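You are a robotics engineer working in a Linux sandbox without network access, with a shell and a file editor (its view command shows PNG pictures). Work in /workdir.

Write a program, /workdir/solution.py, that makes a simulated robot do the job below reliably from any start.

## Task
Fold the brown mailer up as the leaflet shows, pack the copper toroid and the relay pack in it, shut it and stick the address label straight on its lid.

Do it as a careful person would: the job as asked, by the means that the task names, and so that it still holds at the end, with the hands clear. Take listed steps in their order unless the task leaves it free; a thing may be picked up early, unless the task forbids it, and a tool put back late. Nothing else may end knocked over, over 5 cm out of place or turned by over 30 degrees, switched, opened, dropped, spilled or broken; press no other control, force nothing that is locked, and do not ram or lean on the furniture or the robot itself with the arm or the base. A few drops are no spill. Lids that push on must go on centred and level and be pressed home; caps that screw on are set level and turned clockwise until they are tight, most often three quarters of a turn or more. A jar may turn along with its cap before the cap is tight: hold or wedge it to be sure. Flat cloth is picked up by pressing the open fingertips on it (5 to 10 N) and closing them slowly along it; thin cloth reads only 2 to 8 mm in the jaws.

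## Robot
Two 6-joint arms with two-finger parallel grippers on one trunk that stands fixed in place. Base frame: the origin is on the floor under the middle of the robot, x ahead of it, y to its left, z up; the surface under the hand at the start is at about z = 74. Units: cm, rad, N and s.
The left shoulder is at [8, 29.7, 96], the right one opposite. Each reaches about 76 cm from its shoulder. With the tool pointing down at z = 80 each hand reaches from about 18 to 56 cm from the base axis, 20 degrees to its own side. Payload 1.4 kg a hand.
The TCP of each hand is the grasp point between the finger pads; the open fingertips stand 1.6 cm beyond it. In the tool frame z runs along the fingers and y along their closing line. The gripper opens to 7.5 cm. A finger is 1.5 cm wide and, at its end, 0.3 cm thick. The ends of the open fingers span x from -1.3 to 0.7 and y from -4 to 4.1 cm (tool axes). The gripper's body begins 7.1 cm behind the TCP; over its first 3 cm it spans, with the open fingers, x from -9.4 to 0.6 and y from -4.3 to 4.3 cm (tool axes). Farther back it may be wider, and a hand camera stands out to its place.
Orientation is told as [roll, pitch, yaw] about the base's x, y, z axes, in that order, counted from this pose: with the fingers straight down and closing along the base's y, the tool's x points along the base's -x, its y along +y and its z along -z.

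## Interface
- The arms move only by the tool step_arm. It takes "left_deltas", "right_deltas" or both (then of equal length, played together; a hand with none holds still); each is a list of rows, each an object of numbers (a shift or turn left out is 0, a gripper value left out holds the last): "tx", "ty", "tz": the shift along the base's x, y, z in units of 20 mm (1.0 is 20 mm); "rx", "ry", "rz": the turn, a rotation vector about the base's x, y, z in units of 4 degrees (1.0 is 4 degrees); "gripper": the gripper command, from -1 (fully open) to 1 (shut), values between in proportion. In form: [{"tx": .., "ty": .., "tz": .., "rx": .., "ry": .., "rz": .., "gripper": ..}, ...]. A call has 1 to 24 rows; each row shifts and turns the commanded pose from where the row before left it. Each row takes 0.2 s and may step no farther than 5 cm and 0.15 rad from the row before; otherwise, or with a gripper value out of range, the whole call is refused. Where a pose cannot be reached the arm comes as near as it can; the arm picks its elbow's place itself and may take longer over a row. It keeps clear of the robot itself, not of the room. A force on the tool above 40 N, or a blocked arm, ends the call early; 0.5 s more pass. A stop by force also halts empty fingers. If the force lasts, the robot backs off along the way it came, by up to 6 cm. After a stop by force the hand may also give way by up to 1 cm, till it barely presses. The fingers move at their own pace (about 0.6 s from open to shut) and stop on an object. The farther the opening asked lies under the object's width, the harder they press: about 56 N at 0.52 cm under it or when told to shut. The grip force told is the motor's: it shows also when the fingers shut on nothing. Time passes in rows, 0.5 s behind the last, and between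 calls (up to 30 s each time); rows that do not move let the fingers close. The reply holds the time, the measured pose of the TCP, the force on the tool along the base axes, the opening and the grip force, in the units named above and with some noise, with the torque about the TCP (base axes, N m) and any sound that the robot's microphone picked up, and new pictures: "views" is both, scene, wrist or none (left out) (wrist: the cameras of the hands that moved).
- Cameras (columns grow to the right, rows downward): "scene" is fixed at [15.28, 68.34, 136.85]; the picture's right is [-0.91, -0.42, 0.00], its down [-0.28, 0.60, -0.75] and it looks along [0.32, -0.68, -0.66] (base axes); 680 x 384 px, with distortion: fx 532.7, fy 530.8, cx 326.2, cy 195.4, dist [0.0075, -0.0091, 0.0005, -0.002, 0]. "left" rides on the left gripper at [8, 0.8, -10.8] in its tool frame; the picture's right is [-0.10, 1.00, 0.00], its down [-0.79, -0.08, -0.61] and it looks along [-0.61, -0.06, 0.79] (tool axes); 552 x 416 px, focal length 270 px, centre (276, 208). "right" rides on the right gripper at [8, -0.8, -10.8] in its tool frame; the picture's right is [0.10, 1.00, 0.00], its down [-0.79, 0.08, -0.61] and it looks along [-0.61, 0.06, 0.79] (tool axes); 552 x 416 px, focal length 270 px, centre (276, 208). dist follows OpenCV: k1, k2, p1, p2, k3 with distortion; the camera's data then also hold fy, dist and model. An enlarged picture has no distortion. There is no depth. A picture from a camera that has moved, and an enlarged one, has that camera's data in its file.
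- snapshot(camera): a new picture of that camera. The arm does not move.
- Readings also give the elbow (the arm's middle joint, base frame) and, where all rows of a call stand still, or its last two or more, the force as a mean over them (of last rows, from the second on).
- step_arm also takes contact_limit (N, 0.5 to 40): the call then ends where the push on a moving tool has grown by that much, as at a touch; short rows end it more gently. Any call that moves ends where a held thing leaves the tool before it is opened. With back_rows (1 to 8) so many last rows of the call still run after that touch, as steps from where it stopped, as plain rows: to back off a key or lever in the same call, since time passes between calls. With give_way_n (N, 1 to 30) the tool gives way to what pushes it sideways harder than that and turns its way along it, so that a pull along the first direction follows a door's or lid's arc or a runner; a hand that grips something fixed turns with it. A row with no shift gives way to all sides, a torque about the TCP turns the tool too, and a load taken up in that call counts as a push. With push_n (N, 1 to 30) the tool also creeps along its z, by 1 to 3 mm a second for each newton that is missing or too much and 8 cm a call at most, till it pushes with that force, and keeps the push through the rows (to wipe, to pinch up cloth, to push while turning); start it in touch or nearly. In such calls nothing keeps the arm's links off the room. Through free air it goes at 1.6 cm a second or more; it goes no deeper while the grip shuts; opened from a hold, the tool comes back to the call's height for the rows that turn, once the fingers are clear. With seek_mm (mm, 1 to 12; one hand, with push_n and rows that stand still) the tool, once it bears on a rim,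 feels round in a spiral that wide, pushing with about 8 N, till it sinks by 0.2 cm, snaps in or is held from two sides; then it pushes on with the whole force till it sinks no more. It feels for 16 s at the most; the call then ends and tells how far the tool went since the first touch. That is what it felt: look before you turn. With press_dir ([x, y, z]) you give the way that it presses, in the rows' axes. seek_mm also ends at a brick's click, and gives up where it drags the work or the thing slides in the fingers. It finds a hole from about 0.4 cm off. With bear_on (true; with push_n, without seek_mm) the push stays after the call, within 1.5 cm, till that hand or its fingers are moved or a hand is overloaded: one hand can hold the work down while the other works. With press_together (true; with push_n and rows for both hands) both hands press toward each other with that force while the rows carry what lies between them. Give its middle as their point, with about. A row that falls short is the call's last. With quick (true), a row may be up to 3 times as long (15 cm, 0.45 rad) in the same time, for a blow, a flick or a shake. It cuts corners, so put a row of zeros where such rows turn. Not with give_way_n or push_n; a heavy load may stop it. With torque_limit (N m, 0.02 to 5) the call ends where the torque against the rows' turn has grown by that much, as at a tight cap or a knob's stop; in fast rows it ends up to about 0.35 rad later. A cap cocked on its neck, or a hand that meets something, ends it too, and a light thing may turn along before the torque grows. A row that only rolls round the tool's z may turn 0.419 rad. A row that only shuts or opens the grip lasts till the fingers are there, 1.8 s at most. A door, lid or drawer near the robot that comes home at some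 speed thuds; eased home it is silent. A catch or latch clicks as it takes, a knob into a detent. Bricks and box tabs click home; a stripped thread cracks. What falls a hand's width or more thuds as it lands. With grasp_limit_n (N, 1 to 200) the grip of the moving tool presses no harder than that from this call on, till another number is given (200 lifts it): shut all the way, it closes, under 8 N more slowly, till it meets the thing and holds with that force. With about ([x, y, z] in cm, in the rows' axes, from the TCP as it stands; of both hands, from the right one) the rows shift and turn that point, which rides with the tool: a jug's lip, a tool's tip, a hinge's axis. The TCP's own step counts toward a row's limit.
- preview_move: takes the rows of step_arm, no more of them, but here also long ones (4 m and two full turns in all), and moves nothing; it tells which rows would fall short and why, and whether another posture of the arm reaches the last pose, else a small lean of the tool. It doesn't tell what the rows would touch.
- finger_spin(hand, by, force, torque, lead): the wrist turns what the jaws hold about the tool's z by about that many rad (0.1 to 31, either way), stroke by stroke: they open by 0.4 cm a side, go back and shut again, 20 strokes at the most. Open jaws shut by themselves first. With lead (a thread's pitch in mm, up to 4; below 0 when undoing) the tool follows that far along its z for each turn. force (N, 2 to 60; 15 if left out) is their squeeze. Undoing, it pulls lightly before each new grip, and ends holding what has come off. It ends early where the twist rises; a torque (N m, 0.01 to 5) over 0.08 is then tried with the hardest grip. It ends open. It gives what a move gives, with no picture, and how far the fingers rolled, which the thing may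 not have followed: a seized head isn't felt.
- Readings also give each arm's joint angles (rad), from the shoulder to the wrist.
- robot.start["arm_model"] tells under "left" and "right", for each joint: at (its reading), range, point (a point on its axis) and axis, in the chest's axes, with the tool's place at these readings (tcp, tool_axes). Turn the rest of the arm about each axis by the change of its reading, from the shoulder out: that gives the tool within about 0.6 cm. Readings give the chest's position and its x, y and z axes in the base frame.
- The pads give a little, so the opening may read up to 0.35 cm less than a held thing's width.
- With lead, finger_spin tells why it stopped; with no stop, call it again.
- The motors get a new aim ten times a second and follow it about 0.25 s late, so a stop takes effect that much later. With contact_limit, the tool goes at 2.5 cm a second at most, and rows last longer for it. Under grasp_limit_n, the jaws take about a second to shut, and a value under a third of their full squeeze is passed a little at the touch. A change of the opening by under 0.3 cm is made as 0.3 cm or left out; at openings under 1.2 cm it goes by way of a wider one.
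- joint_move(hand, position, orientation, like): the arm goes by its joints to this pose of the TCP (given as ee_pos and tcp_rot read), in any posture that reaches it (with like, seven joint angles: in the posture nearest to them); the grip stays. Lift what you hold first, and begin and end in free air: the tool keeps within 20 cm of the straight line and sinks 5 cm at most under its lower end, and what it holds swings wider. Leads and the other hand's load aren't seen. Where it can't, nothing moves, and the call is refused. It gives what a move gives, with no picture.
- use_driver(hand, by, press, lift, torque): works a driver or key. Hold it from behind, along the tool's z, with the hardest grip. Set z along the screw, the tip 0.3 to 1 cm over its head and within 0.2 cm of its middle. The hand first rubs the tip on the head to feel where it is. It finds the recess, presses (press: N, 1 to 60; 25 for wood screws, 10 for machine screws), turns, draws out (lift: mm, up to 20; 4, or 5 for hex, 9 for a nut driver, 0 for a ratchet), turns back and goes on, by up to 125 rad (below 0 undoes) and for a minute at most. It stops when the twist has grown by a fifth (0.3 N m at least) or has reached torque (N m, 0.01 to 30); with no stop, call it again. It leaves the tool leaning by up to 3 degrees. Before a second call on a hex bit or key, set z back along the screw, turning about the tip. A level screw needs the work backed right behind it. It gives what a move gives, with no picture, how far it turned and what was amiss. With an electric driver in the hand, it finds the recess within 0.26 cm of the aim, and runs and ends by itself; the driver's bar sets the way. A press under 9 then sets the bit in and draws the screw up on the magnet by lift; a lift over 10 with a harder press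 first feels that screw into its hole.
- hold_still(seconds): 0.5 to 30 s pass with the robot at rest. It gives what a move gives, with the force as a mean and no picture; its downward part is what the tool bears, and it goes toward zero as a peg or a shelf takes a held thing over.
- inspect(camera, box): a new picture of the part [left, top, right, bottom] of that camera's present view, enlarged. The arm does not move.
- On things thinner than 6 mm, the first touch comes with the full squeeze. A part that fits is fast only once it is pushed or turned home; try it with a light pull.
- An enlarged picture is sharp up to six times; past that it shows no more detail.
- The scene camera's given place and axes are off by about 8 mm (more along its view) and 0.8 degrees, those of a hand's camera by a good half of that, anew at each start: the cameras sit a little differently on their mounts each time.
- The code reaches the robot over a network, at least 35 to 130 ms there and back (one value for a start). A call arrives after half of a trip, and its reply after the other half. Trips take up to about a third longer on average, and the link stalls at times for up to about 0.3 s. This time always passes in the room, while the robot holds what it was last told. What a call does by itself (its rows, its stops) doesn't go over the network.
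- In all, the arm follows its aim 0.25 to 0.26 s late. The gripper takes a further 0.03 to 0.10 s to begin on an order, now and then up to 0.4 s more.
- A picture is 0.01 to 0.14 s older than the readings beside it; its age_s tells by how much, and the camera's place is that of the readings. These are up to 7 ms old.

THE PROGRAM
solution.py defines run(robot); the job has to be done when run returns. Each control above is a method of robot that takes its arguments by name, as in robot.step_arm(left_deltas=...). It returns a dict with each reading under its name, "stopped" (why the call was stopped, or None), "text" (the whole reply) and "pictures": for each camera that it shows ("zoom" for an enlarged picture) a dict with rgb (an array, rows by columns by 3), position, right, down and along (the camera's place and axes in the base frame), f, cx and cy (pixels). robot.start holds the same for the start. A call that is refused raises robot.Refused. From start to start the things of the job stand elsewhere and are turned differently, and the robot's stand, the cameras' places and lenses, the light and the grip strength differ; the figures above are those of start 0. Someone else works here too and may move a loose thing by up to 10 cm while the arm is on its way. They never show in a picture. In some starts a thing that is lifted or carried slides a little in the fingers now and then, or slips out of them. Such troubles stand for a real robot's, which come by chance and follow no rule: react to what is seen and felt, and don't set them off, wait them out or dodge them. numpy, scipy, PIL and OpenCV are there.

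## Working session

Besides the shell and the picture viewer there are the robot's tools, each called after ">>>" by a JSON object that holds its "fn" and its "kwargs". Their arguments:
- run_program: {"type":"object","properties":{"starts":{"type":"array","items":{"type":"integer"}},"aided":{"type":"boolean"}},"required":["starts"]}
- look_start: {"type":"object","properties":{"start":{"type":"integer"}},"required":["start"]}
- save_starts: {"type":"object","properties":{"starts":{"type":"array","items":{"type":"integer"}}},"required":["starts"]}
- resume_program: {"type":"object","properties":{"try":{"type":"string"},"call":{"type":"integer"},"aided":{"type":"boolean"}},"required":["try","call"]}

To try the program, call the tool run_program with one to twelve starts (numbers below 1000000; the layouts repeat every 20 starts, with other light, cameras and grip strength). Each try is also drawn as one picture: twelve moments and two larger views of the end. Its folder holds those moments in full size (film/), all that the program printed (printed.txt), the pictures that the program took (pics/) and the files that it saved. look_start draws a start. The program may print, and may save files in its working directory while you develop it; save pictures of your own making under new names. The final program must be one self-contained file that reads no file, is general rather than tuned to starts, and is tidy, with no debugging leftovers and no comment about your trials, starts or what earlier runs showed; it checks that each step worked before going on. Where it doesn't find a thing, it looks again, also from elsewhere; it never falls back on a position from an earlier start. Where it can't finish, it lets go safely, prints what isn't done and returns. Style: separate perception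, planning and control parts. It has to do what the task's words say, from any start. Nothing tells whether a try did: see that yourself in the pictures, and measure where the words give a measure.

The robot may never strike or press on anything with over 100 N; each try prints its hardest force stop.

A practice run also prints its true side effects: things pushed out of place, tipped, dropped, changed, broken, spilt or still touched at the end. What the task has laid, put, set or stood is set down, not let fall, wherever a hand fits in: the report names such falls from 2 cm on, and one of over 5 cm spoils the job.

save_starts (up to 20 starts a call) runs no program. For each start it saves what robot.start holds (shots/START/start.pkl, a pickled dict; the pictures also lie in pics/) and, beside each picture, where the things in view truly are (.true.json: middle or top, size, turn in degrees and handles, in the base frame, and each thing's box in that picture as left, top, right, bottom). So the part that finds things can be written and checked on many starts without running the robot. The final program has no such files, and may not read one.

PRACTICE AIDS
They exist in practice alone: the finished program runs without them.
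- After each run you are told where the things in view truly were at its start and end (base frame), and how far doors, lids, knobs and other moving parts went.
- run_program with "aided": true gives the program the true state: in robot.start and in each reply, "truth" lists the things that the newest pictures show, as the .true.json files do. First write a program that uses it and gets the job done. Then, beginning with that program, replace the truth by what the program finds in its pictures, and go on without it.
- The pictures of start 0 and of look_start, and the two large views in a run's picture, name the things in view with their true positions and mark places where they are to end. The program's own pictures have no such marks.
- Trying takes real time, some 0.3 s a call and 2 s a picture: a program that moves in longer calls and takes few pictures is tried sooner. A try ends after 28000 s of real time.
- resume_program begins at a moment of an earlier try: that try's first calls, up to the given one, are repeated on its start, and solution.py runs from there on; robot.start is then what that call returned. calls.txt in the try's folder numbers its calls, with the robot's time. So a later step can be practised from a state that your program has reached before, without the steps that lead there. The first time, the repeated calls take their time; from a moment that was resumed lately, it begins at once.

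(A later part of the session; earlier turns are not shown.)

```bash
cd /workdir && cat src/20_belief.py src/30_reach.py
```

```text
# ---------------------------------------------------------------- perception: cameras and estimation


class Picture:
    """An undistorted picture with its pinhole model and the pose that the robot reads for it."""

    def __init__(self, data, source):
        self.source = source
        self.f, self.centre = data["f"], vec(data["cx"] - 0.5, data["cy"] - 0.5)
        self.rgb = np.ascontiguousarray(data["rgb"])
        if np.any(data.get("dist", 0)):
            matrix = lambda fy: np.array([[self.f, 0, self.centre[0]], [0, fy, self.centre[1]], [0, 0, 1]])
            self.rgb = cv2.undistort(self.rgb, matrix(data["fy"]), np.array(data["dist"]), None, matrix(self.f))
        axes = np.array([data["right"], data["down"], data["along"]]).T
        self.read = pose(data["position"], Rotation.from_matrix(axes).as_matrix())
        self.pose = self.read
        self.size = vec(*self.rgb.shape[1::-1])
        self.smooth = cv2.GaussianBlur(self.rgb.astype(np.float32), (0, 0), 0.7) + 4
        self.warmth = 1 - self.smooth[..., 2] / self.smooth[..., 0]

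    def project(self, points):
        local = apply(inv(self.pose), points)
        return local[..., :2] / np.maximum(local[..., 2:], 1e-3) * self.f + self.centre

    def rays(self, pixels):
        flat = (np.asarray(pixels, float) - self.centre) / self.f
        return np.concatenate([flat, np.ones_like(flat[..., :1])], -1) @ self.pose[:3, :3].T

    def on_level(self, pixels, height):
        """Where the rays of these pixels meet a level plane."""
        rays = self.rays(pixels)
        return self.pose[:3, 3] + rays * (height - self.pose[2, 3]) / rays[..., 2:]

    def gradients(self, points, normals):
        """How the pixel of each point moves along its normal as the point moves in the room."""
        local = apply(inv(self.pose), points)
        along = -np.sum(normals * local[:, :2], 1) / local[:, 2]
        return (np.c_[normals, along] * self.f / local[:, 2:]) @ self.pose[:3, :3].T


def sample(image, pixels, border=0.0):
    pixels = pixels.astype(np.float32)
    return cv2.remap(image, pixels[..., 0], pixels[..., 1], cv2.INTER_LINEAR, borderValue=[border] * 3)


def twisted(t, twist):
    """A pose shifted, and turned about its own origin, along the base's axes."""
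    return pose(t[:3, 3] + twist[:3], rot(twist[3:]) @ t[:3, :3])


def gravity_torques(tool, points, axes):
    """Rough torque (N m) that the links' weight puts on each joint."""
    centres = [points[0], (points[1] + points[2]) / 2, (points[2] + points[3]) / 2, points[4], points[5],
               apply(tool, [-4.4, 0, -10])]
    weights = vec(0, 1.4, 1.0, 0.45, 0.4, 0.7) * 0.0981
    return vec(*[np.cross(weights[j:] @ (np.array(centres[j:]) - points[j]), -Z) @ axes[j] for j in range(6)])


def error_basis(kinematics, q, drive):
    """Twists of the true tool against the read one, a column for each unknown of unit variance:
    joint offsets, the tool's seat, sag, play (drive: each joint's last direction) and the arm's footing."""
    tool, points, axes = kinematics.chain(q)
    joints = np.vstack([np.cross(axes, tool[:3, 3] - points).T, axes.T]) * rad(1)
    seat = np.kron(np.diag([0.4, rad(1.5)]), tool[:3, :3])
    sag = joints * gravity_torques(tool, points, axes) * vec(0, 0.1, 0.1, 1, 1, 0)
    shift = np.eye(6, 3) * 0.3
    lean = np.vstack([np.cross(np.eye(3), tool[:3, 3] - points[0]).T, np.eye(3)]) * rad(0.6)
    return np.hstack([joints * 1.5, seat, sag[:, 1:5], joints * drive * 0.15, shift, lean])


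class Belief:
    """Gaussian estimate of both arms' errors, the scene camera's error and the mailer's state."""

    SIZES = {"left": 28, "right": 28, "left jitter": 6, "right jitter": 6, "scene": 6, "box": 6,
             "hinges": len(HINGES)}
    JITTER = np.r_[[0.06] * 3, [rad(0.17)] * 3]

    def __init__(self):
        ends = np.cumsum(list(self.SIZES.values()))
        self.part = {name: np.arange(end - size, end) for (name, size), end in zip(self.SIZES.items(), ends)}
        self.mean = np.zeros(ends[-1])
        self.cov = np.eye(ends[-1])
        self.reset("scene", 0, np.r_[[0.9] * 3, [rad(0.8)] * 3])
        for hand in HANDS:
            self.hand_moved(hand)

    def reset(self, part, mean, sigma):
        index = self.part[part] if isinstance(part, str) else np.atleast_1d(part)
        self.mean[index] = mean
        self.cov[index, :] = self.cov[:, index] = 0
        self.cov[index, index] = np.square(sigma)

    def loosen(self, part, sigma):
        index = self.part[part] if isinstance(part, str) else np.atleast_1d(part)
        self.cov[index, index] += np.square(sigma)

    def hand_moved(self, hand):
        self.reset(hand + " jitter", 0, self.JITTER)

    def hinge(self, name):
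        return self.part["hinges"][HINGES.index(name)]

    def set_flat(self, position, yaw, sigma):
        self.reset("box", np.r_[position[:2], TABLE_Z, 0, 0, yaw], [sigma, sigma, 0.02, 1e-3, 1e-3, sigma / 15])
        self.reset("hinges", 0, 2e-3)

    def expect(self, name, angle, sigma):
        self.reset(self.hinge(name), rad(angle), rad(sigma))

    @property
    def box(self):
        state = self.mean[self.part["box"]]
        return pose(state[:3], rot(np.r_[state[3:5], 0]) @ rot(Z * state[5]))

    @property
    def angles(self):
        return dict(zip(HINGES, self.mean[self.part["hinges"]]))

    def arm_error(self, hand, basis):
        return basis @ self.mean[self.part[hand]] + self.mean[self.part[hand + " jitter"]]

    def place_camera(self, picture):
        """Sets the picture's true pose; returns its twist's Jacobian and the point that it turns about."""
        jacobian = np.zeros((6, len(self.mean)))
        if picture.source == "scene":
            picture.pose = twisted(picture.read, self.mean[self.part["scene"]])
            jacobian[:, self.part["scene"]] = np.eye(6)
            return jacobian, picture.pose[:3, 3]
        tool = twisted(picture.tool, self.arm_error(picture.source, picture.basis))
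        picture.pose = tool @ picture.mount
        jacobian[:, self.part[picture.source]] = picture.basis
        jacobian[:, self.part[picture.source + " jitter"]] = np.eye(6)
        return jacobian, tool[:3, 3]

    def copy(self):
        other = Belief()
        other.mean, other.cov = self.mean.copy(), self.cov.copy()
        return other


class Outline:
    """Points along the edges of the mailer's panels."""

    def __init__(self, spacing=0.4):
        points, outward, panel = [], [], []
        for index, (_, _, _, corners) in enumerate(PANELS.values()):
            for a, b in zip(corners, np.roll(corners, -1, 0)):
                count = max(1, int(np.linalg.norm(b - a) / spacing))
                points += [a + (b - a) * (i + 0.5) / count for i in range(count)]
                outward += [np.cross(unit(b - a), Z)] * count
                panel += [index] * count
        self.points, self.outward, self.panel = np.array(points), np.array(outward), np.array(panel)
        self.carries = np.zeros((len(PANELS), len(HINGES)))
        for index, name in enumerate(PANEL_NAMES):
            while name != "base":
                self.carries[index, HINGES.index(name)] = 1
                name = PANELS[name][0]

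    @staticmethod
    def first_hit(poses, eye, targets):
        """Share of the way from the eye to each target at which a panel is met first (inf for none)."""
        nearest = np.full(len(targets), np.inf)
        for t, (_, _, _, corners) in zip(poses, PANELS.values()):
            back = inv(t)
            start, way = apply(back, eye), (targets - eye) @ back[:3, :3].T
            share = (CARD / 2 - start[2]) / np.where(np.abs(way[:, 2]) < 1e-9, 1e-9, way[:, 2])
            hit = (share > 0) & inside_polygon(corners, start + share[:, None] * way)
            nearest = np.where(hit, np.minimum(nearest, share), nearest)
        return nearest

    def placed(self, belief):
        box = belief.box
        local = panel_poses(belief.angles)
        poses = np.array([box @ local[name] for name in PANEL_NAMES])
        own = poses[self.panel]
        points = np.einsum("nij,nj->ni", own[:, :3, :3], self.points) + own[:, :3, 3]
        return poses, points, np.einsum("nij,nj->ni", own[:, :3, :3], self.outward), own[:, :3, 2]

    def jacobian(self, belief, poses, chosen, points, gradients):
        """Rows for residuals with these gradients, over the mailer's part of the state."""
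        rows = np.zeros((len(points), len(belief.mean)))
        rows[:, belief.part["box"]] = np.c_[gradients, np.cross(points - poses[0, :3, 3], gradients)]
        for j, name in enumerate(HINGES):
            _, pivot, axis, _ = PANELS[name]
            t = poses[j + 1]
            lever = np.cross(points - apply(t, pivot), gradients) @ (t[:3, :3] @ axis)
            rows[:, belief.hinge(name)] = lever * self.carries[self.panel[chosen], j]
        return rows


OUTLINE = Outline()


def silhouette_matches(picture, poses, points, outward, faces, reach):
    """Pairs the mailer's silhouette with steps from card to a paler ground in the picture."""
    eye = picture.pose[:3, 3]
    pixels = picture.project(points)
    tangents = picture.project(points + 0.05 * np.cross(faces, outward)) - pixels
    normals = tangents[:, ::-1] * [1, -1] / (np.linalg.norm(tangents, axis=1, keepdims=True) + 1e-9)
    normals *= np.sign(np.sum(normals * (picture.project(points + 0.05 * outward) - pixels), 1))[:, None]
    chosen = np.flatnonzero(np.all((pixels > 3) & (pixels < picture.size - 4), 1))
    scale = picture.f / np.linalg.norm(points - eye, axis=1)
    for beyond in (0.1, 0.5):
        probes = eye + picture.rays(pixels[chosen] + normals[chosen] * beyond * scale[chosen, None])
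        chosen = chosen[np.isinf(Outline.first_hit(poses, eye, probes))]
    if len(chosen) < 3:
        return chosen[:0], np.zeros((0, 2)), np.zeros((0, 2))
    pixels, normals = pixels[chosen], normals[chosen]
    steps = np.arange(-reach - 2, reach + 2.1, 0.5)
    lines = pixels[:, None] + normals[:, None] * steps[None, :, None]
    warmth = sample(picture.warmth, lines, np.nan)
    dark = sample(cv2.dilate((picture.smooth.max(2) < 75).astype(np.float32), np.ones((5, 5))), lines, 1.0) > 0
    drop = np.nan_to_num(warmth[:, :-4] - warmth[:, 4:]) * ~(dark[:, :-4] | dark[:, 4:]) * (warmth[:, 4:] < 0.3)
    steps, rows = steps[2:-2], np.arange(len(chosen))
    best = np.clip(np.argmax(drop * np.exp(-0.5 * (steps / reach) ** 2), 1), 2, len(steps) - 3)
    near = np.maximum(np.stack([drop[rows, best + k] for k in range(-2, 3)], 1), 0)
    offsets = steps[best] + 0.5 * (near @ np.arange(-2, 3)) / (near.sum(1) + 1e-9)
    good = (drop[rows, best] > 0.07) & ~dark[:, dark.shape[1] // 2]
    return chosen[good], normals[good], (pixels + normals * offsets[:, None])[good]


def fit_mailer(belief, pictures, reaches=(30, 20, 12, 8, 5, 3, 3)):
    """Updates the belief from these pictures; returns the number of edge points that agree."""
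    prior, precision = belief.mean.copy(), np.linalg.inv(belief.cov)
    for reach in reaches:
        poses, points, outward, faces = OUTLINE.placed(belief)
        rows, misses = [], []
        for picture in pictures:
            camera, pivot = belief.place_camera(picture)
            chosen, normals, targets = silhouette_matches(picture, poses, points, outward, faces, reach)
            gradients = picture.gradients(points[chosen], normals)
            rows.append(OUTLINE.jacobian(belief, poses, chosen, points[chosen], gradients)
                        - np.c_[gradients, np.cross(points[chosen] - pivot, gradients)] @ camera)
            misses.append(np.sum((targets - picture.project(points[chosen])) * normals, 1))
        rows, misses = np.vstack(rows), np.concatenate(misses)
        step, sigma = np.zeros_like(prior), max(reach / 4, 0.8)
        for width in (reach / 2, reach / 4, reach / 5, reach / 5):
            weights = 1 / (1 + ((misses - rows @ step) / width) ** 2) / sigma ** 2
            information = precision + rows.T @ (rows * weights[:, None])
            step = np.linalg.solve(information, rows.T @ (weights * misses) + precision @ (prior - belief.mean))
        belief.mean = belief.mean + step
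    belief.cov = np.linalg.inv(information)
    for picture in pictures:
        belief.place_camera(picture)
    return int(np.sum(np.abs(misses - rows @ step) < 1))


def find_fingertips(picture, mount):
    """The camera's mount, shifted so that the open fingertips lie where the picture shows them."""
    corners = np.array([[0.55, s * 3.87, TIP - 0.02] for s in (-1, 1)])
    picture.pose = mount
    bright = picture.smooth.max(2)
    found = []
    for pixel in picture.project(corners):
        radius = 0.085 * picture.f
        left, top = np.maximum(pixel - radius, 0).astype(int)
        patch = bright[top:int(pixel[1] + radius), left:int(pixel[0] + radius)]
        level = (np.percentile(patch, 3) + np.percentile(patch, 60)) / 2
        _, labels = cv2.connectedComponents((patch < level).astype(np.uint8))
        counts = np.bincount(labels[-1])[1:]
        if not counts.any():
            return None
        rows, columns = np.nonzero(labels == 1 + np.argmax(counts))
        end = rows < rows.min() + 0.005 * picture.f
        found.append(vec(left + columns[end].mean(), top + rows.min() - 0.5))

    def misses(shift):
        picture.pose = pose(shift) @ mount
        return np.r_[(picture.project(corners) - found).ravel(), shift]

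    fit = least_squares(misses, np.zeros(3))
    return pose(fit.x) @ mount if np.linalg.norm(fit.x) < 1.5 and np.abs(fit.fun[:4]).max() < 0.015 * picture.f else None
# ---------------------------------------------------------------- planning: what the arms can reach

WRIST = vec(-4.4, 0, -16.62)  # where the last two joints' axes meet, in the tool frame


def _between(a, b, count):
    return [np.asarray(a) + (np.asarray(b) - np.asarray(a)) * share for share in np.linspace(0, 1, count)]


def finger_section(back):
    """A finger's extent along the tool's x, and its thickness, so far behind its tip."""
    return -0.55 - 0.87 * back, 0.6, np.interp(back, [0, 2.6, 7], [0.28, 0.65, 2.1])


def _finger_balls():
    balls = []
    for back in (0.3, 1.1, 2.1, 3.3, 4.7, 6.2, 7.7):
        low, high, thickness = finger_section(back)
        radius = max(thickness / 2, 0.3)
        balls += [(x, thickness / 2, TIP - back, radius)
                  for x in np.linspace(low + radius, high - radius, 2 + int((high - low) / 2.2))]
    balls.append((-8.6, 1.1, -6.3, 1.15))
    return np.vstack([np.array(balls) * [1, side, 1, 1] for side in (-1, 1)])


# Balls that cover a hand with shut fingers (x, y, z in the tool frame, and radius); the fingers' come first.
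FINGER_BALLS = len(_finger_balls())
HAND_BALLS = np.vstack(
    [_finger_balls()] + [(x, y, -8.2, 1.0) for x in (-8.6, -5.9, -3.2, -0.4) for y in (-3.5, -1.2, 1.2, 3.5)]
    + [(-4.4, 0, -12.5, 3.3), (*WRIST, 4.0)] + _between((1.5, 0, -11.7, 0.9), (8.7, 0, -11.7, 1.7), 4))
JAW_SIDES = np.sign(HAND_BALLS[:, 1]) * (np.arange(len(HAND_BALLS)) < FINGER_BALLS)


class Postures:
    """Closed-form joint angles of one arm for an array of tool poses, and balls that cover the arm."""

    UPPER, FORE, FORE_SKEW, LINK = 26.4, 25.22, rad(13.76), 7.39

    def __init__(self, kinematics, tools, widths=0.0):
        side = -SIDES[kinematics.hand]
        column, shoulder_z = kinematics.points[0], kinematics.points[1, 2]
        axes, origin = tools[..., :3, :3], tools[..., :3, 3]
        wrist = origin + axes @ WRIST
        away = (wrist - column) * [1, 1, 0]
        distance = np.linalg.norm(away, axis=-1)
        out = away / distance[..., None]
        across = np.cross(Z, out)
        dot = lambda a, b: np.sum(a * b, -1)
        in_plane = lambda angle: out * np.sin(angle)[..., None] + Z * np.cos(angle)[..., None]
        along = axes[..., 2]
        dip = (np.arctan2(dot(along, out), along[..., 2]) + rad(80)) % rad(360) - rad(80)
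        link, knuckle = in_plane(dip), in_plane(dip + rad(90))
        r, z = distance - self.LINK * np.sin(dip) - 2.0, wrist[..., 2] - self.LINK * np.cos(dip) - shoulder_z
        bend = np.arccos(np.clip((r ** 2 + z ** 2 - self.UPPER ** 2 - self.FORE ** 2) / (2 * self.UPPER * self.FORE), -1, 1))
        lift = np.arctan2(r, z) - np.arctan2(self.FORE * np.sin(bend), self.UPPER + self.FORE * np.cos(bend))
        elbow = bend + self.FORE_SKEW
        spin = np.arctan2(-side * dot(axes[..., 0], np.cross(along, knuckle)), dot(axes[..., 0], knuckle))
        self.q = np.stack([-side * np.arctan2(out[..., 1], out[..., 0]), lift, elbow, dip - lift - elbow,
                           np.arccos(np.clip(-side * dot(along, across), -1, 1)), spin], -1)
        low, high = kinematics.limits.T
        self.margin = np.minimum(np.minimum(self.q - low, high - self.q).min(-1), bend - rad(33))

        fourth, fore = wrist - self.LINK * link, in_plane(lift + bend)
        arm = (_between(fourth - 24 * fore, fourth - 5 * fore, 6) + [fourth - 1.1 * across, fourth + 1.1 * across]
               + _between(fourth + 2 * link - 5.2 * knuckle, wrist - 6.2 * knuckle, 3))
        own = HAND_BALLS[:, :3] + (np.asarray(widths)[..., None] / 2 * JAW_SIDES)[..., None] * Y
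        hand = origin[..., None, :] + own @ np.swapaxes(axes, -1, -2)
        self.centres = np.concatenate([hand, np.stack(arm, -2)], -2)
        self.radii = np.r_[HAND_BALLS[:, 3], [3.0] * 6, [4.3] * 2, [3.7] * 3]


def clearance(a, b, radii):
    """Least distance between two sets of balls; leading axes broadcast."""
    apart = np.linalg.norm(a[..., :, None, :] - b[..., None, :, :], axis=-1)
    return (apart - radii[:, None] - radii[None, :]).min((-1, -2))


TIP_CORNERS = np.array([(x, y, TIP) for x in (-0.55, 0.6) for y in (-0.28, 0.28)])
ARM_GAP = 1.5


def tip_corner(axes, direction):
    """The corner of the shut fingertips that lies farthest along a direction."""
    return TIP_CORNERS[np.argmax(TIP_CORNERS @ axes.T @ direction)]


class Block:
    """An obstacle: a box with a pose and half sizes."""

    def __init__(self, place, half):
        self.place, self.half = place, np.asarray(half, float)

    def distance(self, points):
        beyond = np.abs(apply(inv(self.place), points)) - self.half
        return np.linalg.norm(np.maximum(beyond, 0), axis=-1) + np.minimum(beyond.max(-1), 0)


class Room:
    """What the arms have to keep clear of."""

    BEAM = Block(pose((0, 0, 81)), (16.6, 43, 5.3))

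    def __init__(self, kinematics, belief):
        self.kinematics, self.belief, self.things = kinematics, belief, {}

    def postures(self, hand, tools, widths=0.0):
        return Postures(self.kinematics[hand], np.asarray(tools), widths)

    def commanded(self, hand, steps):
        """The postures that the motors are sent to for these steps: off by the arm's errors, and farther in a push."""
        arm, tools = self.kinematics[hand], []
        for step, q in zip(steps, self.postures(hand, [step.target for step in steps]).q):
            tool = step.target if step.force is None else arm.chain(q + arm.lead(q, step.force, step.at))[0]
            tools.append(twisted(tool, -self.belief.arm_error(hand, error_basis(arm, q, 0))))
        return self.postures(hand, tools, [step.width or 0 for step in steps])

    def body_leeway(self, hand, postures):
        """For each posture, how far (cm) it stays from the robot's body and from the joints' limits."""
        centres, radii, own = postures.centres, postures.radii, slice(len(HAND_BALLS))
        column = np.linalg.norm((centres[..., own, :] - self.kinematics[hand].points[0])[..., :2], axis=-1)
        return np.minimum.reduce([(self.BEAM.distance(centres) - radii).min(-1), (column - radii[own] - 8).min(-1),
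                                  deg(postures.margin) / 5])

    def leeway(self, hand, postures, card=None):
        """The same, with the table, the things on it and these points of card counted in."""
        centres, radii, body = postures.centres, postures.radii, slice(FINGER_BALLS, None)
        gaps = [self.body_leeway(hand, postures), (centres[..., body, 2] - radii[body] - TABLE_Z).min(-1)]
        gaps += [(block.distance(centres) - radii).min(-1) for block in self.things.values()]
        if card is not None and len(card):
            gaps.append((cKDTree(card).query(centres, distance_upper_bound=9)[0] - radii).min(-1))
        return np.minimum.reduce(gaps)

    def allows(self, hand, stroke, card):
        """Whether a hand can go through these steps."""
        postures = self.postures(hand, [step.target for step in stroke], [step.width or 0 for step in stroke])
        return self.leeway(hand, postures, card).min() > 0.4 and self.body_leeway(hand, self.commanded(hand, stroke)).min() > 0.4
```

```bash
cd /workdir && cat src/32_routes.py src/35_strokes.py
```

```text
def rest_pose(hand, height=94.0):
    """A place for a hand that has nothing to do."""
    side = -SIDES[hand]
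    return pose((36, 30 * side, height), aimed(Z - 0.2 * X, -X + 0.3 * side * Y))


def sweep(room, start, end, stride, turn):
    """Tool poses of both hands on the way between two sets of joint angles, in steps of a given size."""
    poses = lambda share: {hand: room.kinematics[hand].chain(start[hand] + share * (end[hand] - start[hand]))[0]
                           for hand in HANDS}
    coarse = [poses(share) for share in np.linspace(0, 1, 5)]
    steps = np.array([gap(a[hand], b[hand]) for a, b in zip(coarse, coarse[1:]) for hand in HANDS]) / [stride, turn]
    count = max(1, math.ceil(4 * steps.max()))
    return [poses((i + 1) / count) for i in range(count)]


def lifted(room, hand, tool, height):
    """Joint angles with the fingertips at least so high, as nearly over the given pose as the arm can."""
    rise = max(0.0, height - apply(tool, [0, 0, TIP])[2])
    inward = unit((room.kinematics[hand].points[0] - tool[:3, 3]) * [1, 1, 0])
    tilts = [turn_about(tool[:3, 3], np.cross(Z, inward) * rad(tilt)) @ tool for tilt in (0, 10, 20, 30, 40)]
    postures = room.postures(hand, [raised(option, rise) for option in tilts])
    return postures.q[np.argmax(postures.margin > rad(4))]


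def plan_route(room, now, targets, widths, card):
    """Joint angles for both hands from their present poses to the targets, clear of everything."""
    goals = {**now, **targets}
    start, end = ({hand: room.postures(hand, tools[hand]).q for hand in HANDS} for tools in (now, goals))
    rests = {hand: room.postures(hand, rest_pose(hand)).q for hand in HANDS}
    top = max([card[:, 2].max()] + [TABLE_Z + 2]) + 2.5

    def candidates():
        yield [start, end]
        for height in (top, top + 4, top + 9):
            up, over = ({hand: lifted(room, hand, tools[hand], height) if hand in targets else start[hand]
                         for hand in HANDS} for tools in (now, goals))
            yield [start, up, end]
            yield [start, over, end]
            yield [start, up, over, end]
            for hand in targets if len(targets) == 2 else ():
                yield [start, up, {**up, hand: over[hand]}, over, end]
            yield [start, up, {**up, **{hand: rests[hand] for hand in targets}}, over, end]

    def leeways(tools):
        postures = {hand: room.postures(hand, [stage[hand] for stage in tools], widths[hand]) for hand in HANDS}
        apart = clearance(postures["left"].centres, postures["right"].centres, postures["left"].radii)
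        return np.array([room.leeway(hand, postures[hand], card) for hand in targets] + [apart - 0.5])

    needed = np.minimum(leeways([now, goals]).min(1) - 0.15, 1.5)
    best = (-np.inf, None)
    for route in candidates():
        tools = [stage for a, b in zip(route, route[1:]) for stage in sweep(room, a, b, 2.0, 0.15)]
        spare = (leeways(tools).min(1) - needed).min()
        if spare >= 0:
            return route
        best = max(best, (spare, route), key=lambda pair: pair[0])
    if best[0] < -1.0:
        raise Trouble("no clear way for the hands")
    return best[1]


def standing_card(frame, states, without=()):
    """Points of the panels that stand clear of the table, for each of these sets of hinge angles."""
    points = np.vstack([mailer_points(angles, [name for name in PANEL_NAMES if name not in without]) for angles in states])
    return apply(frame, points[points[:, 2] > 0.6])


def choose_hold(room, hand, frame, holds, stroke, states):
    """The first of these holds that leaves room for the other hand's stroke and for the panels it moves, or None."""
    tools, touched = np.array([hold.tool for hold in holds]), holds[0].touched
    level = [{**state, "tilt": 0.0} for state in states]
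    postures = room.postures(hand, frame @ np.stack([tools, [hold.approach for hold in holds]], 1), holds[0].width)
    fit = room.leeway(hand, postures, standing_card(frame, [level[0], level[-1]], touched)).min(1) > 0.6
    fit &= room.leeway(hand, room.postures(hand, frame @ tools), standing_card(frame, level, touched)) > 0.6
    fit &= room.leeway(hand, room.postures(hand, frame @ tilted(max(state.get("tilt", 0) for state in states)) @ tools)) > 0.6
    worker = room.commanded(OTHER[hand], [step.within(frame) for step in stroke])
    for index in np.flatnonzero(fit):
        if clearance(postures.centres[index, :, None], worker.centres, worker.radii).min() > ARM_GAP:
            pushing = room.commanded(hand, [Step(holds[index].tool, force=holds[index].force).within(frame)])
            if room.body_leeway(hand, pushing).min() > 0.4 and clearance(pushing.centres, worker.centres, worker.radii).min() > ARM_GAP:
                return holds[index]
    return None
# ---------------------------------------------------------------- planning: strokes, in the mailer's frame

OPEN = 7.5
CREASE_MOMENT = 0.7  # N cm, for each cm of crease
PRESS = 20.0  # N: with which a hand holds the blank down
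FACE_SLOPE = rad(8)  # of the fingers' outer faces


class Step:
    """One row's aim for one hand: the tool's pose, the opening, and a force to push with at a point of the tool."""

    def __init__(self, target, width=None, force=None, at=(0, 0, TIP)):
        self.target, self.width, self.force, self.at = target, width, force, at

    def within(self, frame):
        return Step(frame @ self.target, self.width, None if self.force is None else frame[:3, :3] @ self.force, self.at)


def raised(tool, height):
    return pose(height * Z) @ tool


class Edge:
    """A spot on the outer edge of a panel that lies on the table, and the arc on which it rises."""

    def __init__(self, name, spot):
        _, point, self.axis, _ = PANELS[name]
        self.name, self.out = name, np.cross(Z, self.axis)
        self.moment = CREASE_MOMENT * np.ptp(PANELS[name][3] @ self.axis)
        self.length = (vec(*spot, 0) - point) @ self.out
        self.hinge = vec(*spot, CARD / 2) - self.length * self.out

    def direction(self, angle):
        return self.out * math.cos(angle) + Z * math.sin(angle)


class Pinch:
    """Raises a flat panel with one hand: one open finger stands on its parent, the other is shut on its edge,
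    and the hand rolls over the standing finger."""

    PRESS = 23.0

    def __init__(self, edge, hand, side, slant, roll):
        self.edge, self.hand, self.roll = edge, hand, rad(roll)
        upright = aimed(Z + side * math.tan(rad(slant)), side)
        outer, self.middle = np.sign(upright[:, 1] @ edge.out) * Y, vec(0.45 * np.sign(slant), 0, TIP)
        self.catching, self.standing = self.middle + 3.73 * outer, self.middle - 3.8 * outer
        self.axes = rot(-edge.axis * (CARD + 0.03) / OPEN) @ upright
        self.stroke = [Step(raised(self.start(0), 2.5))] + self.rolling(self.start(0), np.linspace(0, self.roll, 3), self.PRESS)

    def start(self, angle, tilt=0.0):
        """The tool's pose with both fingertips down, for a panel that stands at this angle."""
        spot = self.edge.hinge * [1, 1, 0] + self.edge.out * (self.edge.length * math.cos(angle) + 0.3)
        level = placed(self.axes, spot, self.catching)
        return turn_about(apply(level, self.middle), self.edge.axis * tilt) @ level

    def rolling(self, start, rolls, press):
        return [Step(turn_about(apply(start, self.standing), self.edge.axis * roll) @ start, 0, -Z * press, self.standing)
                for roll in rolls]

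    def fits(self, room, frame, card):
        return room.allows(self.hand, [step.within(frame) for step in self.stroke], card)


class Press:
    """Holds the mailer down with the shut fingertips."""

    def __init__(self, axes, point, force=PRESS, width=0.0, touched=()):
        lowest = tip_corner(axes, -Z) * [1, abs(axes[2, 1]) > 0.05, 1]
        self.tool, self.force, self.width, self.touched = placed(axes, point, lowest), -Z * force, width, touched
        self.approach = raised(self.tool, 2)

    def taking(self):
        return [Step(raised(self.tool, 1))] + touch_down(self.tool, -self.force[2])

    def loosening(self):
        return []

    def leaving(self):
        return [Step(self.tool, force=-Z * press) for press in (5, 0)] + [Step(raised(self.tool, z)) for z in (0.5, 1.5, 3)]


def presses(hand, points, frame, height=CARD, force=PRESS, touched=()):
    """Ways for one hand to press on one of these points, the more upright ones first."""
    side = frame[:3, :3].T @ Y * -SIDES[hand]
    near = frame[:3, :3].T @ -X
    leans = [(15, 15), (25, 0), (25, 25), (5, 30), (25, -15), (38, 0), (35, 25), (15, 40), (38, -20), (48, 0), (45, 30),
             (54, 0), (54, 25)]
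    axes = [aimed(Z + side * math.tan(rad(out)) + near * math.tan(rad(back)),
                  near * math.cos(rad(turn)) + side * math.sin(rad(turn))) for out, back in leans for turn in (45, 0, 90)]
    return [Press(a, vec(*point, height), force, 0.0, touched) for point in points for a in axes]


class Grip:
    """Holds the mailer by the faces of a panel."""

    width = 5.0

    def __init__(self, tool, touched, first, force=5, reach_in=5.0):
        """`first` is the pose in which the panel is taken."""
        self.tool, self.touched, self.first, self.force, self.reach_in = tool, touched, first, -Z * force, reach_in
        self.approach = self.first @ pose(-reach_in * Z)

    def taking(self):
        return ([Step(blend(self.approach, self.first, share)) for share in (0.2, 0.5, 0.76, 1, 1)]
                + [Step(self.first, 0)] * 4 + self.setting())

    def setting(self):
        return [Step(blend(self.first, self.tool, share), force=self.force) for share in np.linspace(0.2, 1, 5)]

    def loosening(self):
        return [Step(self.tool, 0, self.force * 0.3)] + [Step(self.tool, self.width)] * 2

    def leaving(self):
        return [Step(self.tool @ pose(-Z * self.reach_in * k)) for k in (0.2, 0.6, 1)]


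class FrontGrip(Grip):
    """Holds the mailer by its front wall, and sets that wall upright."""

    def __init__(self, hand, angles, along, slant, height=2.8, width=5.0):
        side, self.width = SIDES[hand] * X, width
        flat = placed(aimed(-Y + side * math.tan(rad(slant)), side), vec(0, -HALF_WIDTH - height, CARD / 2) + along * side, (0, 0, TIP))
        upright, first = (panel_poses({"front": wall})["front"] @ flat for wall in (rad(89), angles["front"]))
        super().__init__(upright, ("front",), first, 9)

    def lifting(self, tilts):
        """Steps that tilt the mailer about its back edge by so many degrees."""
        return [Step(tilted(rad(tilt)) @ self.tool) for tilt in tilts]


def front_grips(hand, angles):
    return [FrontGrip(hand, angles, along, slant) for slant in (28, 38) for along in (4.4, 3.2)]


class Fold:
    """Folds a raised panel right over with the flat of the shut fingers while the other hand holds the blank."""

    DEPTH = 1.4

    def __init__(self, edge, hand, side, slant, lean, anchors):
        """The fingers slant to one side, and lean outward, by so many degrees."""
        self.edge, self.hand, self.anchors, self.hold = edge, hand, anchors, None
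        self.axes = aimed(Z + edge.out * math.tan(rad(lean)) + side * math.tan(rad(slant)), side)
        self.face = rad(90 - lean) + FACE_SLOPE
        self.corner = tip_corner(self.axes, -edge.out - Z)
        self.stroke = [Step(self.tool(a, self.DEPTH, beyond)) for a, beyond in zip(rad([25, 65, 110, 178]), (1, 0, 0, 0))]

    def tool(self, angle, depth=0.0, beyond=0.0):
        """The tool's pose with the panel's edge lying on the finger, `depth` above its tip."""
        edge = self.edge
        tip = (edge.hinge + edge.length * edge.direction(angle) - depth * edge.direction(max(angle, self.face))
               - CARD / 2 * edge.direction(angle + math.pi / 2))
        return placed(self.axes, tip + beyond * edge.out, self.corner)

    def fits(self, room, frame, card):
        """Whether both hands have room with the mailer in this frame; chooses the holding hand's pose."""
        if not room.allows(self.hand, [step.within(frame) for step in self.stroke], card):
            return False
        holder, name = OTHER[self.hand], self.edge.name
        swept = [{name: angle} for angle in rad([45, 70, 90, 110, 135, 160])]
        self.hold = choose_hold(room, holder, frame, presses(holder, self.anchors, frame), self.stroke, swept)
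        return self.hold is not None


class Drag:
    """Slides the blank with both hands' shut fingertips pressed on it."""

    PRESS = 9.0

    def __init__(self, spots, start, goal):
        self.spots, self.start, self.goal, self.holds = spots, start, goal, {}

    def tool(self, hand, hold, share):
        """A hand's pose in the base frame, some share of the way."""
        spot = vec(*self.spots[hand], CARD)
        return pose(apply(blend(self.start, self.goal, share), spot) - apply(self.start, spot)) @ hold

    def fits(self, room, card):
        """Whether both hands have room all the way, with these points of the mailer standing; chooses their poses."""
        shares, centres = (0, 0.5, 1), {}
        for hand in HANDS:
            holds = self.start @ np.array([hold.tool for hold in presses(hand, [self.spots[hand]], self.start)])
            fit = np.all([room.leeway(hand, room.postures(hand, self.tool(hand, holds, share)),
                                      apply(blend(self.start, self.goal, share), card)) > 0.8 for share in shares], 0)
            for hold in holds[fit]:
                pushing = room.commanded(hand, [Step(self.tool(hand, hold, share), force=-Z * self.PRESS) for share in shares])
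                if room.body_leeway(hand, pushing).min() > 1.5:
                    self.holds[hand], centres[hand] = hold, pushing.centres
                    break
            else:
                return False
        return clearance(centres["left"], centres["right"], pushing.radii).min() > ARM_GAP + 1


class Carry:
    """Slides the mailer by a grip on its front wall."""

    def __init__(self, hand, grip, start, goal):
        self.hand, self.grip, self.start, self.goal = hand, grip, start, goal

    def fits(self, room, angles):
        for share in (0, 0.5, 1):
            frame = blend(self.start, self.goal, share)
            stroke = [Step(frame @ tool, self.grip.width) for tool in (self.grip.approach, self.grip.first)]
            if not room.allows(self.hand, stroke, standing_card(frame, [angles], self.grip.touched)):
                return False
        return True


def drags(start, goal, angles):
    """The ways to slide the blank from one place to another."""
    pairs = [((-u, v), (u, v)) for u, v in ((11, 0), (11, 3), (7, 8), (10.5, 7), (6, 14), (10, 14.5), (17, 0))]
    pairs += [((0, a), (0, b)) for a, b in ((-3, 14), (-8, 8))]
    return [Drag(dict(zip(hands, pair)), start, goal) for pair in pairs if all(lies_flat(spot, angles) for spot in pair)
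            for hands in (HANDS, HANDS[::-1])]


def pinches(name):
    """The ways to raise a flat panel, the preferred ones first."""
    if name in ("tuck", "front"):
        return [Pinch(Edge(name, (3.5 * s, 24.02 if name == "tuck" else -10.2)), hand, s * X, slant, roll)
                for roll in (33, 26) for slant in (0, 8, 15) for hand, s in SIDES.items()]
    if name == "back":
        return [Pinch(Edge(name, (9.9 * s, 9.87)), hand, s * X, slant, roll)
                for roll in (33, 26) for slant in (0, 8, 15) for hand, s in SIDES.items()]


def folds(name):
    """The ways to fold a raised panel over, the preferred ones first."""
    if name == "tuck":
        return [Fold(Edge(name, (3.2 * s, 24.02)), hand, s * X, slant, lean, [(-4 * s, 12.8), (-5.5 * s, 12.8)])
                for lean in (0, -8, -18) for slant in (12, 22, 30) for hand, s in SIDES.items()]
    if name == "front":
        return [Fold(Edge(name, (5.5 * s, -10.2)), hand, s * X, slant, lean, [(-2 * s, 2.6), (-4 * s, 2.6)])
                for lean in (0, -10) for slant in (12, 22, 30) for hand, s in SIDES.items()]
    hand = name.split()[0]
    s = SIDES[hand]
    return [Fold(Edge(name, (12.44 * s, 15.2)), hand, -Y, slant, 5, [(-2 * s, 12), (-5 * s, 11.5)]) for slant in (12, 22, 32)]


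def touch_down(tool, press, at=(0, 0, TIP)):
    """Steps that bring the fingertips down on a spot and press."""
    return [Step(raised(tool, z)) for z in (0.5, 0.15)] + [Step(tool, force=-Z * press * k, at=at) for k in (0.3, 0.65, 1, 1)]
```

```bash
cd /workdir && cat src/36_pushes.py
```

```text
def _finger_surface():
    """Points over the finger on the tool's +y side, with the jaws shut."""
    points = []
    for back in np.r_[np.arange(0, 3, 0.25), np.arange(3, 7.3, 0.5)]:
        low, high, thickness = finger_section(back)
        points += [(x, y, TIP - back) for x in np.linspace(low, high, 3 + int(2 * (high - low))) for y in (0, thickness)]
    return np.array(points)


FINGER_SURFACE = _finger_surface()


def leaning(side, back, camera):
    """Tool axes with the wrist so many degrees toward the mailer's right and toward its front."""
    return aimed(Z + X * math.tan(rad(side)) - Y * math.tan(rad(back)), camera)


class Stage:
    """A moment of a push: hinge angles (degrees), the fingertip's spot on the panel, the tool's axes, the force,
    how far the finger stays off the panel, and the opening."""

    def __init__(self, angles, spot, axes, force=0.0, off=0.0, width=0.0):
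        self.angles, self.spot, self.axes, self.force, self.off, self.width = angles, vec(*spot), axes, force, off, width

    def toward(self, other, share):
        mix = lambda a, b: a + (b - a) * share
        return Stage({name: mix(angle, other.angles[name]) for name, angle in self.angles.items()},
                     mix(self.spot, other.spot), blend(pose(rotation=self.axes), pose(rotation=other.axes), share)[:3, :3],
                     mix(self.force, other.force), mix(self.off, other.off), mix(self.width, other.width))


class Push:
    """Turns panels by pushing on the outside of one of them with a finger, while the other hand holds the mailer."""

    GAIN, CORRECTIONS = 1.2, 2  # N for each cm that the finger trails, and how often that is made up at a stage

    def __init__(self, hand, panel, angles, stages, returns, holds, finger=0, touched=(), reach_in=4.5):
        """`returns` are the stages on the way back; `finger` picks one of the open fingers by its side of the tool;
        `touched` are further panels that the fingers may touch; `holds` gives the other hand's choices for a frame."""
        self.hand, self.panel, self.rest, self.stages, self.returns = hand, panel, angles, stages, returns
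        self.holds, self.finger, self.touched, self.hold, self.reach_in = holds, finger, [panel, *touched], None, reach_in

    def tip(self, stage):
        return vec(0, self.finger * stage.width / 2, TIP)

    def angles(self, stage):
        return {**self.rest, **{name: rad(angle) for name, angle in stage.angles.items()}}

    def normal(self, stage):
        return panel_poses(self.angles(stage))[self.panel][:3, 2]

    def step(self, stage, more=np.zeros(3)):
        """The step at which the finger lies against the panel, by its tip or by its face."""
        panel = panel_poses(self.angles(stage))[self.panel]
        tool = placed(stage.axes, apply(panel, vec(*stage.spot, 0)), self.tip(stage))
        sides = [self.finger] if stage.width else (-1, 1)
        surface = np.vstack([(FINGER_SURFACE + Y * stage.width / 2) * [1, side, 1] for side in sides])
        local = apply(inv(panel) @ tool, surface)
        through = np.where(inside_polygon(PANELS[self.panel][3], local), local[:, 2], -np.inf)
        first = np.argmax(through)
        return Step(pose(-panel[:3, 2] * (through[first] + stage.off)) @ tool, stage.width,
                    panel[:3, :3] @ self.force(stage) + more, surface[first])

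    def force(self, stage):
        """The finger's force, in the axes of the flat blank."""
        return stage.force * Z

    def between(self, a, b, stride=0.9):
        """The stages after a up to b, one for each row."""
        stages = (a, a.toward(b, 0.5), b)
        tools = [self.step(stage).target for stage in stages]
        tips = [apply(tool, self.tip(stage)) for tool, stage in zip(tools, stages)]
        count = math.ceil(max(np.linalg.norm(np.diff(tips, axis=0), axis=1).sum() / stride, gap(tools[0], tools[2])[1] / 0.07, 1))
        return [a.toward(b, (i + 1) / count) for i in range(count)]

    def drawn_back(self, stage, share=1.0):
        return self.step(stage).target @ pose(-Z * self.reach_in * share)

    def fits(self, room, frame, _):
        """Whether both hands have room with the mailer in this frame; chooses the holding hand's pose."""
        stages = self.stages[:1] + [a.toward(b, share) for a, b in zip(self.stages, self.stages[1:]) for share in (0.5, 1)]
        stroke = [self.step(stage) for stage in stages]
        ends = [Step(self.drawn_back(stage), stage.width) for stage in (self.stages[0], self.returns[-1])]
        if not room.allows(self.hand, [step.within(frame) for step in stroke + ends], None):
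            return False
        states = [self.angles(stage) for stage in stages]
        others = [name for name in PANEL_NAMES if name not in self.touched]
        for state, step in zip(states, stroke):
            postures = room.postures(self.hand, frame @ step.target, step.width)
            if (card_gap(postures, standing_card(frame, [state], self.touched), slice(None)) < 0.2
                    or card_gap(postures, standing_card(frame, [state], others), slice(FINGER_BALLS, None)) < 0.3):
                return False
        if self.holds is None:
            return True
        self.hold = choose_hold(room, OTHER[self.hand], frame, self.holds(frame), stroke + ends,
                                states + [self.angles(self.returns[-1])])
        return self.hold is not None


class Swing(Push):
    """Turns a panel that is gripped by its faces; the stages give the tool's axes in the flat blank."""

    def step(self, stage, more=None):
        panel = panel_poses(self.angles(stage))[self.panel]
        return Step(panel @ placed(stage.axes, vec(*stage.spot, CARD / 2), (0, 0, TIP)), stage.width)


def pressing(hand, points):
    return lambda frame: presses(hand, points, frame)


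def among(holds):
    return lambda _: holds


def card_gap(postures, card, balls):
    """Least distance from some of a hand's balls to these points of card."""
    return (cKDTree(card).query(postures.centres[balls])[0] - postures.radii[balls]).min() if len(card) else np.inf


def back_wall_pushes(angles, start, end, hands=HANDS):
    """The ways to lift the back wall over by the side edge of the tuck."""
    for lean, back in ((48, 20), (48, 35), (48, 45)):
        for hand in hands:
            s = SIDES[hand]
            stage = lambda wall, force, off=0.0: Stage(
                {"back": wall, "lid": 9 * force, "tuck": 2 * force}, (5.6 * s, 21),
                leaning(s * lean, np.interp(wall, [20, 80], [back, 0]), -Y), force, off)
            stages = [stage(start, 0, 0 if start < 20 else 1.5)]
            stages += [stage(wall, 0.9) for wall in np.linspace(start + 12, end, math.ceil((end - start) / 30))]
            anchors = [(-7 * s, -2), (-7.8 * s, -3)] if start < 20 else [(-u * s, -2.5) for u in (12, 13.5, 16.5)]
            yield Push(hand, "tuck", angles, stages, [stage(0.56 * end, 0, 0.8)], pressing(OTHER[hand], anchors))


def wall_creases(angles):
    """The ways to press the raised back wall as far over as it goes, so that it will stay upright."""
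    for lean, back, u in ((52, -14, 0), (58, -14, 0), (52, -20, 2)):
        for hand, s in SIDES.items():
            stage = lambda wall, force, off=0.0: Stage({"back": wall, "lid": 3 * force}, (u * s, 13.2),
                                                       leaning(s * lean, np.interp(wall, [75, 105, 145], [back, 0, 8]), -Y), force, off)
            stages = [stage(deg(angles["back"]), 0, 1.5), stage(105, 0.6), stage(130, 1.2), stage(143, 3.5)]
            yield Push(hand, "lid", angles, stages, [stage(110, 0), stage(84, 0, 1)],
                       pressing(OTHER[hand], [(-u * s, -2.5) for u in (12, 13.5, 16.5)]), touched=["tuck"])


def back_ear_pushes(side, angles, end=152):
    """The ways to sweep an ear of the back wall round until it nearly lies on that wall."""
    name, s = side + " back ear", SIDES[side]
    start = deg(angles[name])
    for lean, back, turn in ((55, 46, 100), (53, 40, 90)):
        axes = leaning(s * lean, back, s * heading(rad(-s * turn)))
        stage = lambda ear, force, off=0.0: Stage({name: ear, "back": np.interp(ear, [60, 150], [91, 72])},
                                                  (11.6 * s, HALF_WIDTH + np.interp(ear, [0, 156], [2.4, 1.9])), axes, force, off)
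        stages = [stage(start, 0, 1.6)] + [stage(ear, np.interp(ear, [30, 90], [2.2, 1.5]))
                                           for ear in np.linspace(start + 25, end, math.ceil((end - start) / 32))]
        yield Push(side, name, {**angles, "front": rad(89)}, stages, [stage(120, 0), stage(88, 0, 0.7)],
                   among(front_grips(OTHER[side], angles)))


def front_ear_swings(side, angles):
    """The ways to grip an ear of the front wall from above and turn it round."""
    name, s = side + " front ear", SIDES[side]
    for end, slant, start in ((160, 0, 20), (156, 8, 24), (160, 0, 32)):
        axes = aimed(-Y - s * X * math.tan(rad(slant)), -s * X)
        stage = lambda ear, width=0: Stage({name: ear}, (11.5 * s, -7.1), axes, 0, 0, width)
        start = max(start, deg(angles[name]))
        yield Swing(side, name, angles, [stage(start, 5), stage(start), stage(90), stage(end)], [stage(94), stage(94, 2.5)],
                    pressing(OTHER[side], [(-u * s, v) for u, v in ((5, 0), (12, 0), (13.5, -2.5))]), touched=["front"])


def roll_pushes(side, angles):
    """The ways to raise a side wall and curl its strip over the ears, ending with a finger on either side of it."""
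    s = SIDES[side]
    names = [side + part for part in (" outer", " top", " inner")]
    for back in (31, 36, 25):
        def stage(wall, top, inner, reach, lean, force, width=0.0):
            return Stage(dict(zip(names, (wall, top, inner))), (s * (15.11 + reach), np.interp(wall, [15, 70], [-2.5, 0])),
                         leaning(s * lean, np.interp(wall, [20, 90], [5, back]), -Y), force, 0, width)
        stages = [stage(5, 4, 3, 4.4, 52, 0), stage(15, 12, 6, 4.2, 48, 0.7), stage(40, 22, 10, 3.6, 32, 0.7),
                  stage(65, 22, 10, 3.6, 15, 0.7), stage(88, 24, 10, 3.6, 5, 0.8), stage(92, 48, 12, 3.6, 0, 1.6, 3.0),
                  stage(91, 76, 12, 3.8, 0, 1.6, 5.8), stage(90, 96, 20, 4.0, 0, 1.6, 5.2),
                  stage(90, 96, 48, 4.2, 0, 1.6, 3.8), stage(90, 90, 70, 4.2, 0, 1.6, 2.4)]
        yield Push(side, names[2], {**angles, "front": rad(89)}, stages, stages[-1:], among(front_grips(OTHER[side], angles)), s,
                   names[:2] + [side + " front ear", side + " back ear"])


def across(side, slant):
    """Tool axes for gripping a panel by its faces, with the wrist toward the blank's back and so far to one side."""
    return aimed(Y * math.cos(rad(slant)) + SIDES[side] * X * math.sin(rad(slant)), SIDES[side] * X - Y)


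def tuck_grips(hand, angles, then):
    """Holds on the flat tuck's side edge, which take the lid from some hinge angles to others."""
    flats = [placed(across(hand, slant), vec(5.6 * SIDES[hand], 20.8, CARD / 2), (0, 0, TIP)) for slant in (79, 85)]
    return [Grip(panel_poses(then)["tuck"] @ flat, ("tuck",), panel_poses(angles)["tuck"] @ flat, 1, 3.4) for flat in flats]


def leaned(angles, lean):
    """The hinge angles once the lid has been taken to a slope in degrees, with the back wall giving its share."""
    wall = angles["back"] + 0.35 * (rad(lean) - slope(angles, "lid"))
    return {**angles, "back": wall, "lid": rad(lean) - wall}


def swing(hand, name, angles, spot, axes, course, holds):
    """Grips a panel and takes it through a course of slopes for the lid and angles for itself; the last is its rest."""
    def stage(state, width=0):
        lid = leaned(angles, state[0])
        return Stage({"back": deg(lid["back"]), "lid": deg(lid["lid"]), name: state[1]}, spot, axes, 0, 0, width)
    return Swing(hand, name, angles, [stage(course[0], 5.5)] + [stage(state) for state in course[:-1]],
                 [stage(course[-1]), stage(course[-1], 2.5)], among(holds), touched=["lid", "tuck", hand + " wing"])


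def wing_swings(side, angles):
    """The ways to crease a wing while the other hand holds the lid upright."""
    name = side + " wing"
    for end in (149, 144, 138):
        course = [(88, angle) for angle in (deg(angles[name]), 75, end, 92)]
        for slant in (35, 32):
            yield swing(side, name, angles, (11.7 * SIDES[side], 15.3), across(side, slant), course,
                        tuck_grips(OTHER[side], angles, leaned(angles, 88)))


def tuck_swings(angles):
    """The ways to crease the tuck, while the other hand tilts the mailer back to bring the turn within the wrist's range."""
    for tilt in (20, 24, 28, 32):
        for slant in (60, 50, 72):
            for hand, s in SIDES.items():
                stage = lambda tuck, share, width=0: Stage({"tilt": tilt * share, "lid": -4 * share, "tuck": tuck}, (5.7 * s, 21.1),
                                                           across(hand, slant), 0, 0, width)
                start, grips = deg(angles["tuck"]), [FrontGrip(OTHER[hand], angles, 2.6, low, 3.7, 3.2) for low in (59, 55)]
                yield Swing(hand, "tuck", angles, [stage(start, 0, 5), stage(start, 0), stage(max(start, 45), 0.7), stage(109, 1)],
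                            [stage(75, 0.5), stage(60, 0), stage(60, 0, 2)], among(grips),
                            touched=["lid", hand + " wing"], reach_in=3.6)


def lid_presses(hand, frame, spot, force):
    """Ways to press on the level lid."""
    return presses(hand, [spot], frame, HEIGHT + CARD, force, ("lid", "tuck", "left wing", "right wing"))


class FrontStop:
    """A finger before the front wall, for the mailer to lean on."""

    width, touched = 0.0, ("front",)

    def __init__(self, axes, along):
        self.tool = placed(axes, vec(along, -HALF_WIDTH, 3.2), tip_corner(axes, Y))
        self.force, self.approach = Y * 0.01, pose(vec(0, -2, 2)) @ self.tool

    def taking(self):
        return [Step(pose(vec(0, -y, z)) @ self.tool) for y, z in ((2, 1), (1.8, 0), (1.2, 0), (0.6, 0), (0, 0))]

    def loosening(self):
        return []

    def leaving(self):
        return [Step(pose(vec(0, -y, 0)) @ self.tool @ pose(-back * Z)) for y, back in ((0.5, 0), (1, 1), (1, 3), (1, 5), (1, 7))]


class Shutting:
    """Shuts the lid with one open hand: its front finger bends the tuck in, the other closes on the lid behind it,
    the wedge so held is led in behind the front wall, and the rear finger presses the lid down. The other hand keeps
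    the mailer from sliding while the lid is steep."""

    REACH, WIDE = 3.6, 5.6  # of the fingertips beyond the tuck's crease, and their opening at first

    def __init__(self, hand, angles, side, first):
        """The wrist leans to the side throughout, and at first by so many degrees to the front."""
        self.hand, self.rest, self.hold = hand, angles, None
        self.upright = aimed(Z + SIDES[hand] * X * math.tan(rad(side)), SIDES[hand] * X)
        start, bent = vec(deg(angles["lid"]), deg(angles["tuck"]), first), vec(10, 100, -20)
        wedge = lambda lid, tuck: (lid + tuck / 2 - 90, 2 * self.REACH * math.cos(rad(tuck / 2)))
        mixes = lambda a, b, count: np.linspace(a, b, count + 1)[1:]
        self.approach = raised(self.step("tuck", start[:2], first, self.WIDE).target, 2.5)
        self.bending = [Step(raised(self.approach, -down), self.WIDE) for down in (1, 1.8, 2.4)]
        self.bending += [self.step("tuck", row[:2], row[2], self.WIDE, row[3]) for row in mixes([*start, 0.8], [*bent, 2.5], 7)]
        self.bending += [self.step("tuck", row[:2], *row[2:], 2.5) for row in mixes([*bent, self.WIDE], [18, 102, *wedge(18, 102)], 4)]
        self.leaning = [self.step("lid", state, *wedge(*state), 2.5, np.interp(state[0], [20, 50], [2, 1]))
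                        for state in mixes([18, 102], [46, 106], 9)]
        self.leading = [self.step("lid", state, *wedge(*state), 3, 0.7) for state in mixes([46, 106], [58, 116], 4)]
        self.leading += [self.step("lid", (lid, 90), 26, 3.8, 3.5) for lid in mixes(58, 72, 4)]
        self.pressing = [self.step("lid", (lid, 90), lean, width, 4) for lid, lean, width in mixes([72, 26, 3.8], [77, 0, 4.4], 5)]
        self.pressing += [self.step("lid", (lid, 90), 0, width, force) for lid, width, force in (
            (78, 5.4, 5), (79, 6.4, 5), (83, 6.4, 6), (87, 6.4, 8), (90, 6.4, 10), (90, 6.4, 13), (90, 6.4, 13))]

    def state(self, lid, tuck):
        return {**self.rest, "lid": rad(lid), "tuck": rad(tuck)}

    def step(self, panel, state, lean, width, down=0.0, forward=0.0):
        """The step with a fingertip on the tuck or the lid, at these angles of the two; the wrist leans to the front."""
        way, axes = 1 if panel == "tuck" else -1, rot(X * rad(lean)) @ self.upright
        spot = vec(SIDES[self.hand], PANELS["tuck"][1][1] + way * self.REACH, 0)
        tip = vec(0.6, -way * np.sign(self.upright[1, 1]) * width / 2, TIP)
        return Step(placed(axes, apply(panel_poses(self.state(*state))[panel], spot), tip), width, -Z * down - Y * forward, tip)

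    def fits(self, room, frame, _):
        held = [Step(self.approach, self.WIDE)] + self.bending[::3] + self.leaning[::-4]
        if not room.allows(self.hand, [step.within(frame) for step in held + self.leading[::-3] + self.pressing[::2]], None):
            return False
        s = -SIDES[self.hand]
        stops = [FrontStop(leaning(s * side, front, s * X), s * along) for along in (1, 2.5) for side in (48, 56) for front in (14, 24)]
        self.hold = choose_hold(room, OTHER[self.hand], frame, stops, held, [self.rest, self.state(46, 106)])
        return self.hold is not None


def shuttings(angles):
    return (Shutting(hand, angles, side, first) for first in (-8, 4) for side in (30, 40) for hand in HANDS)
```

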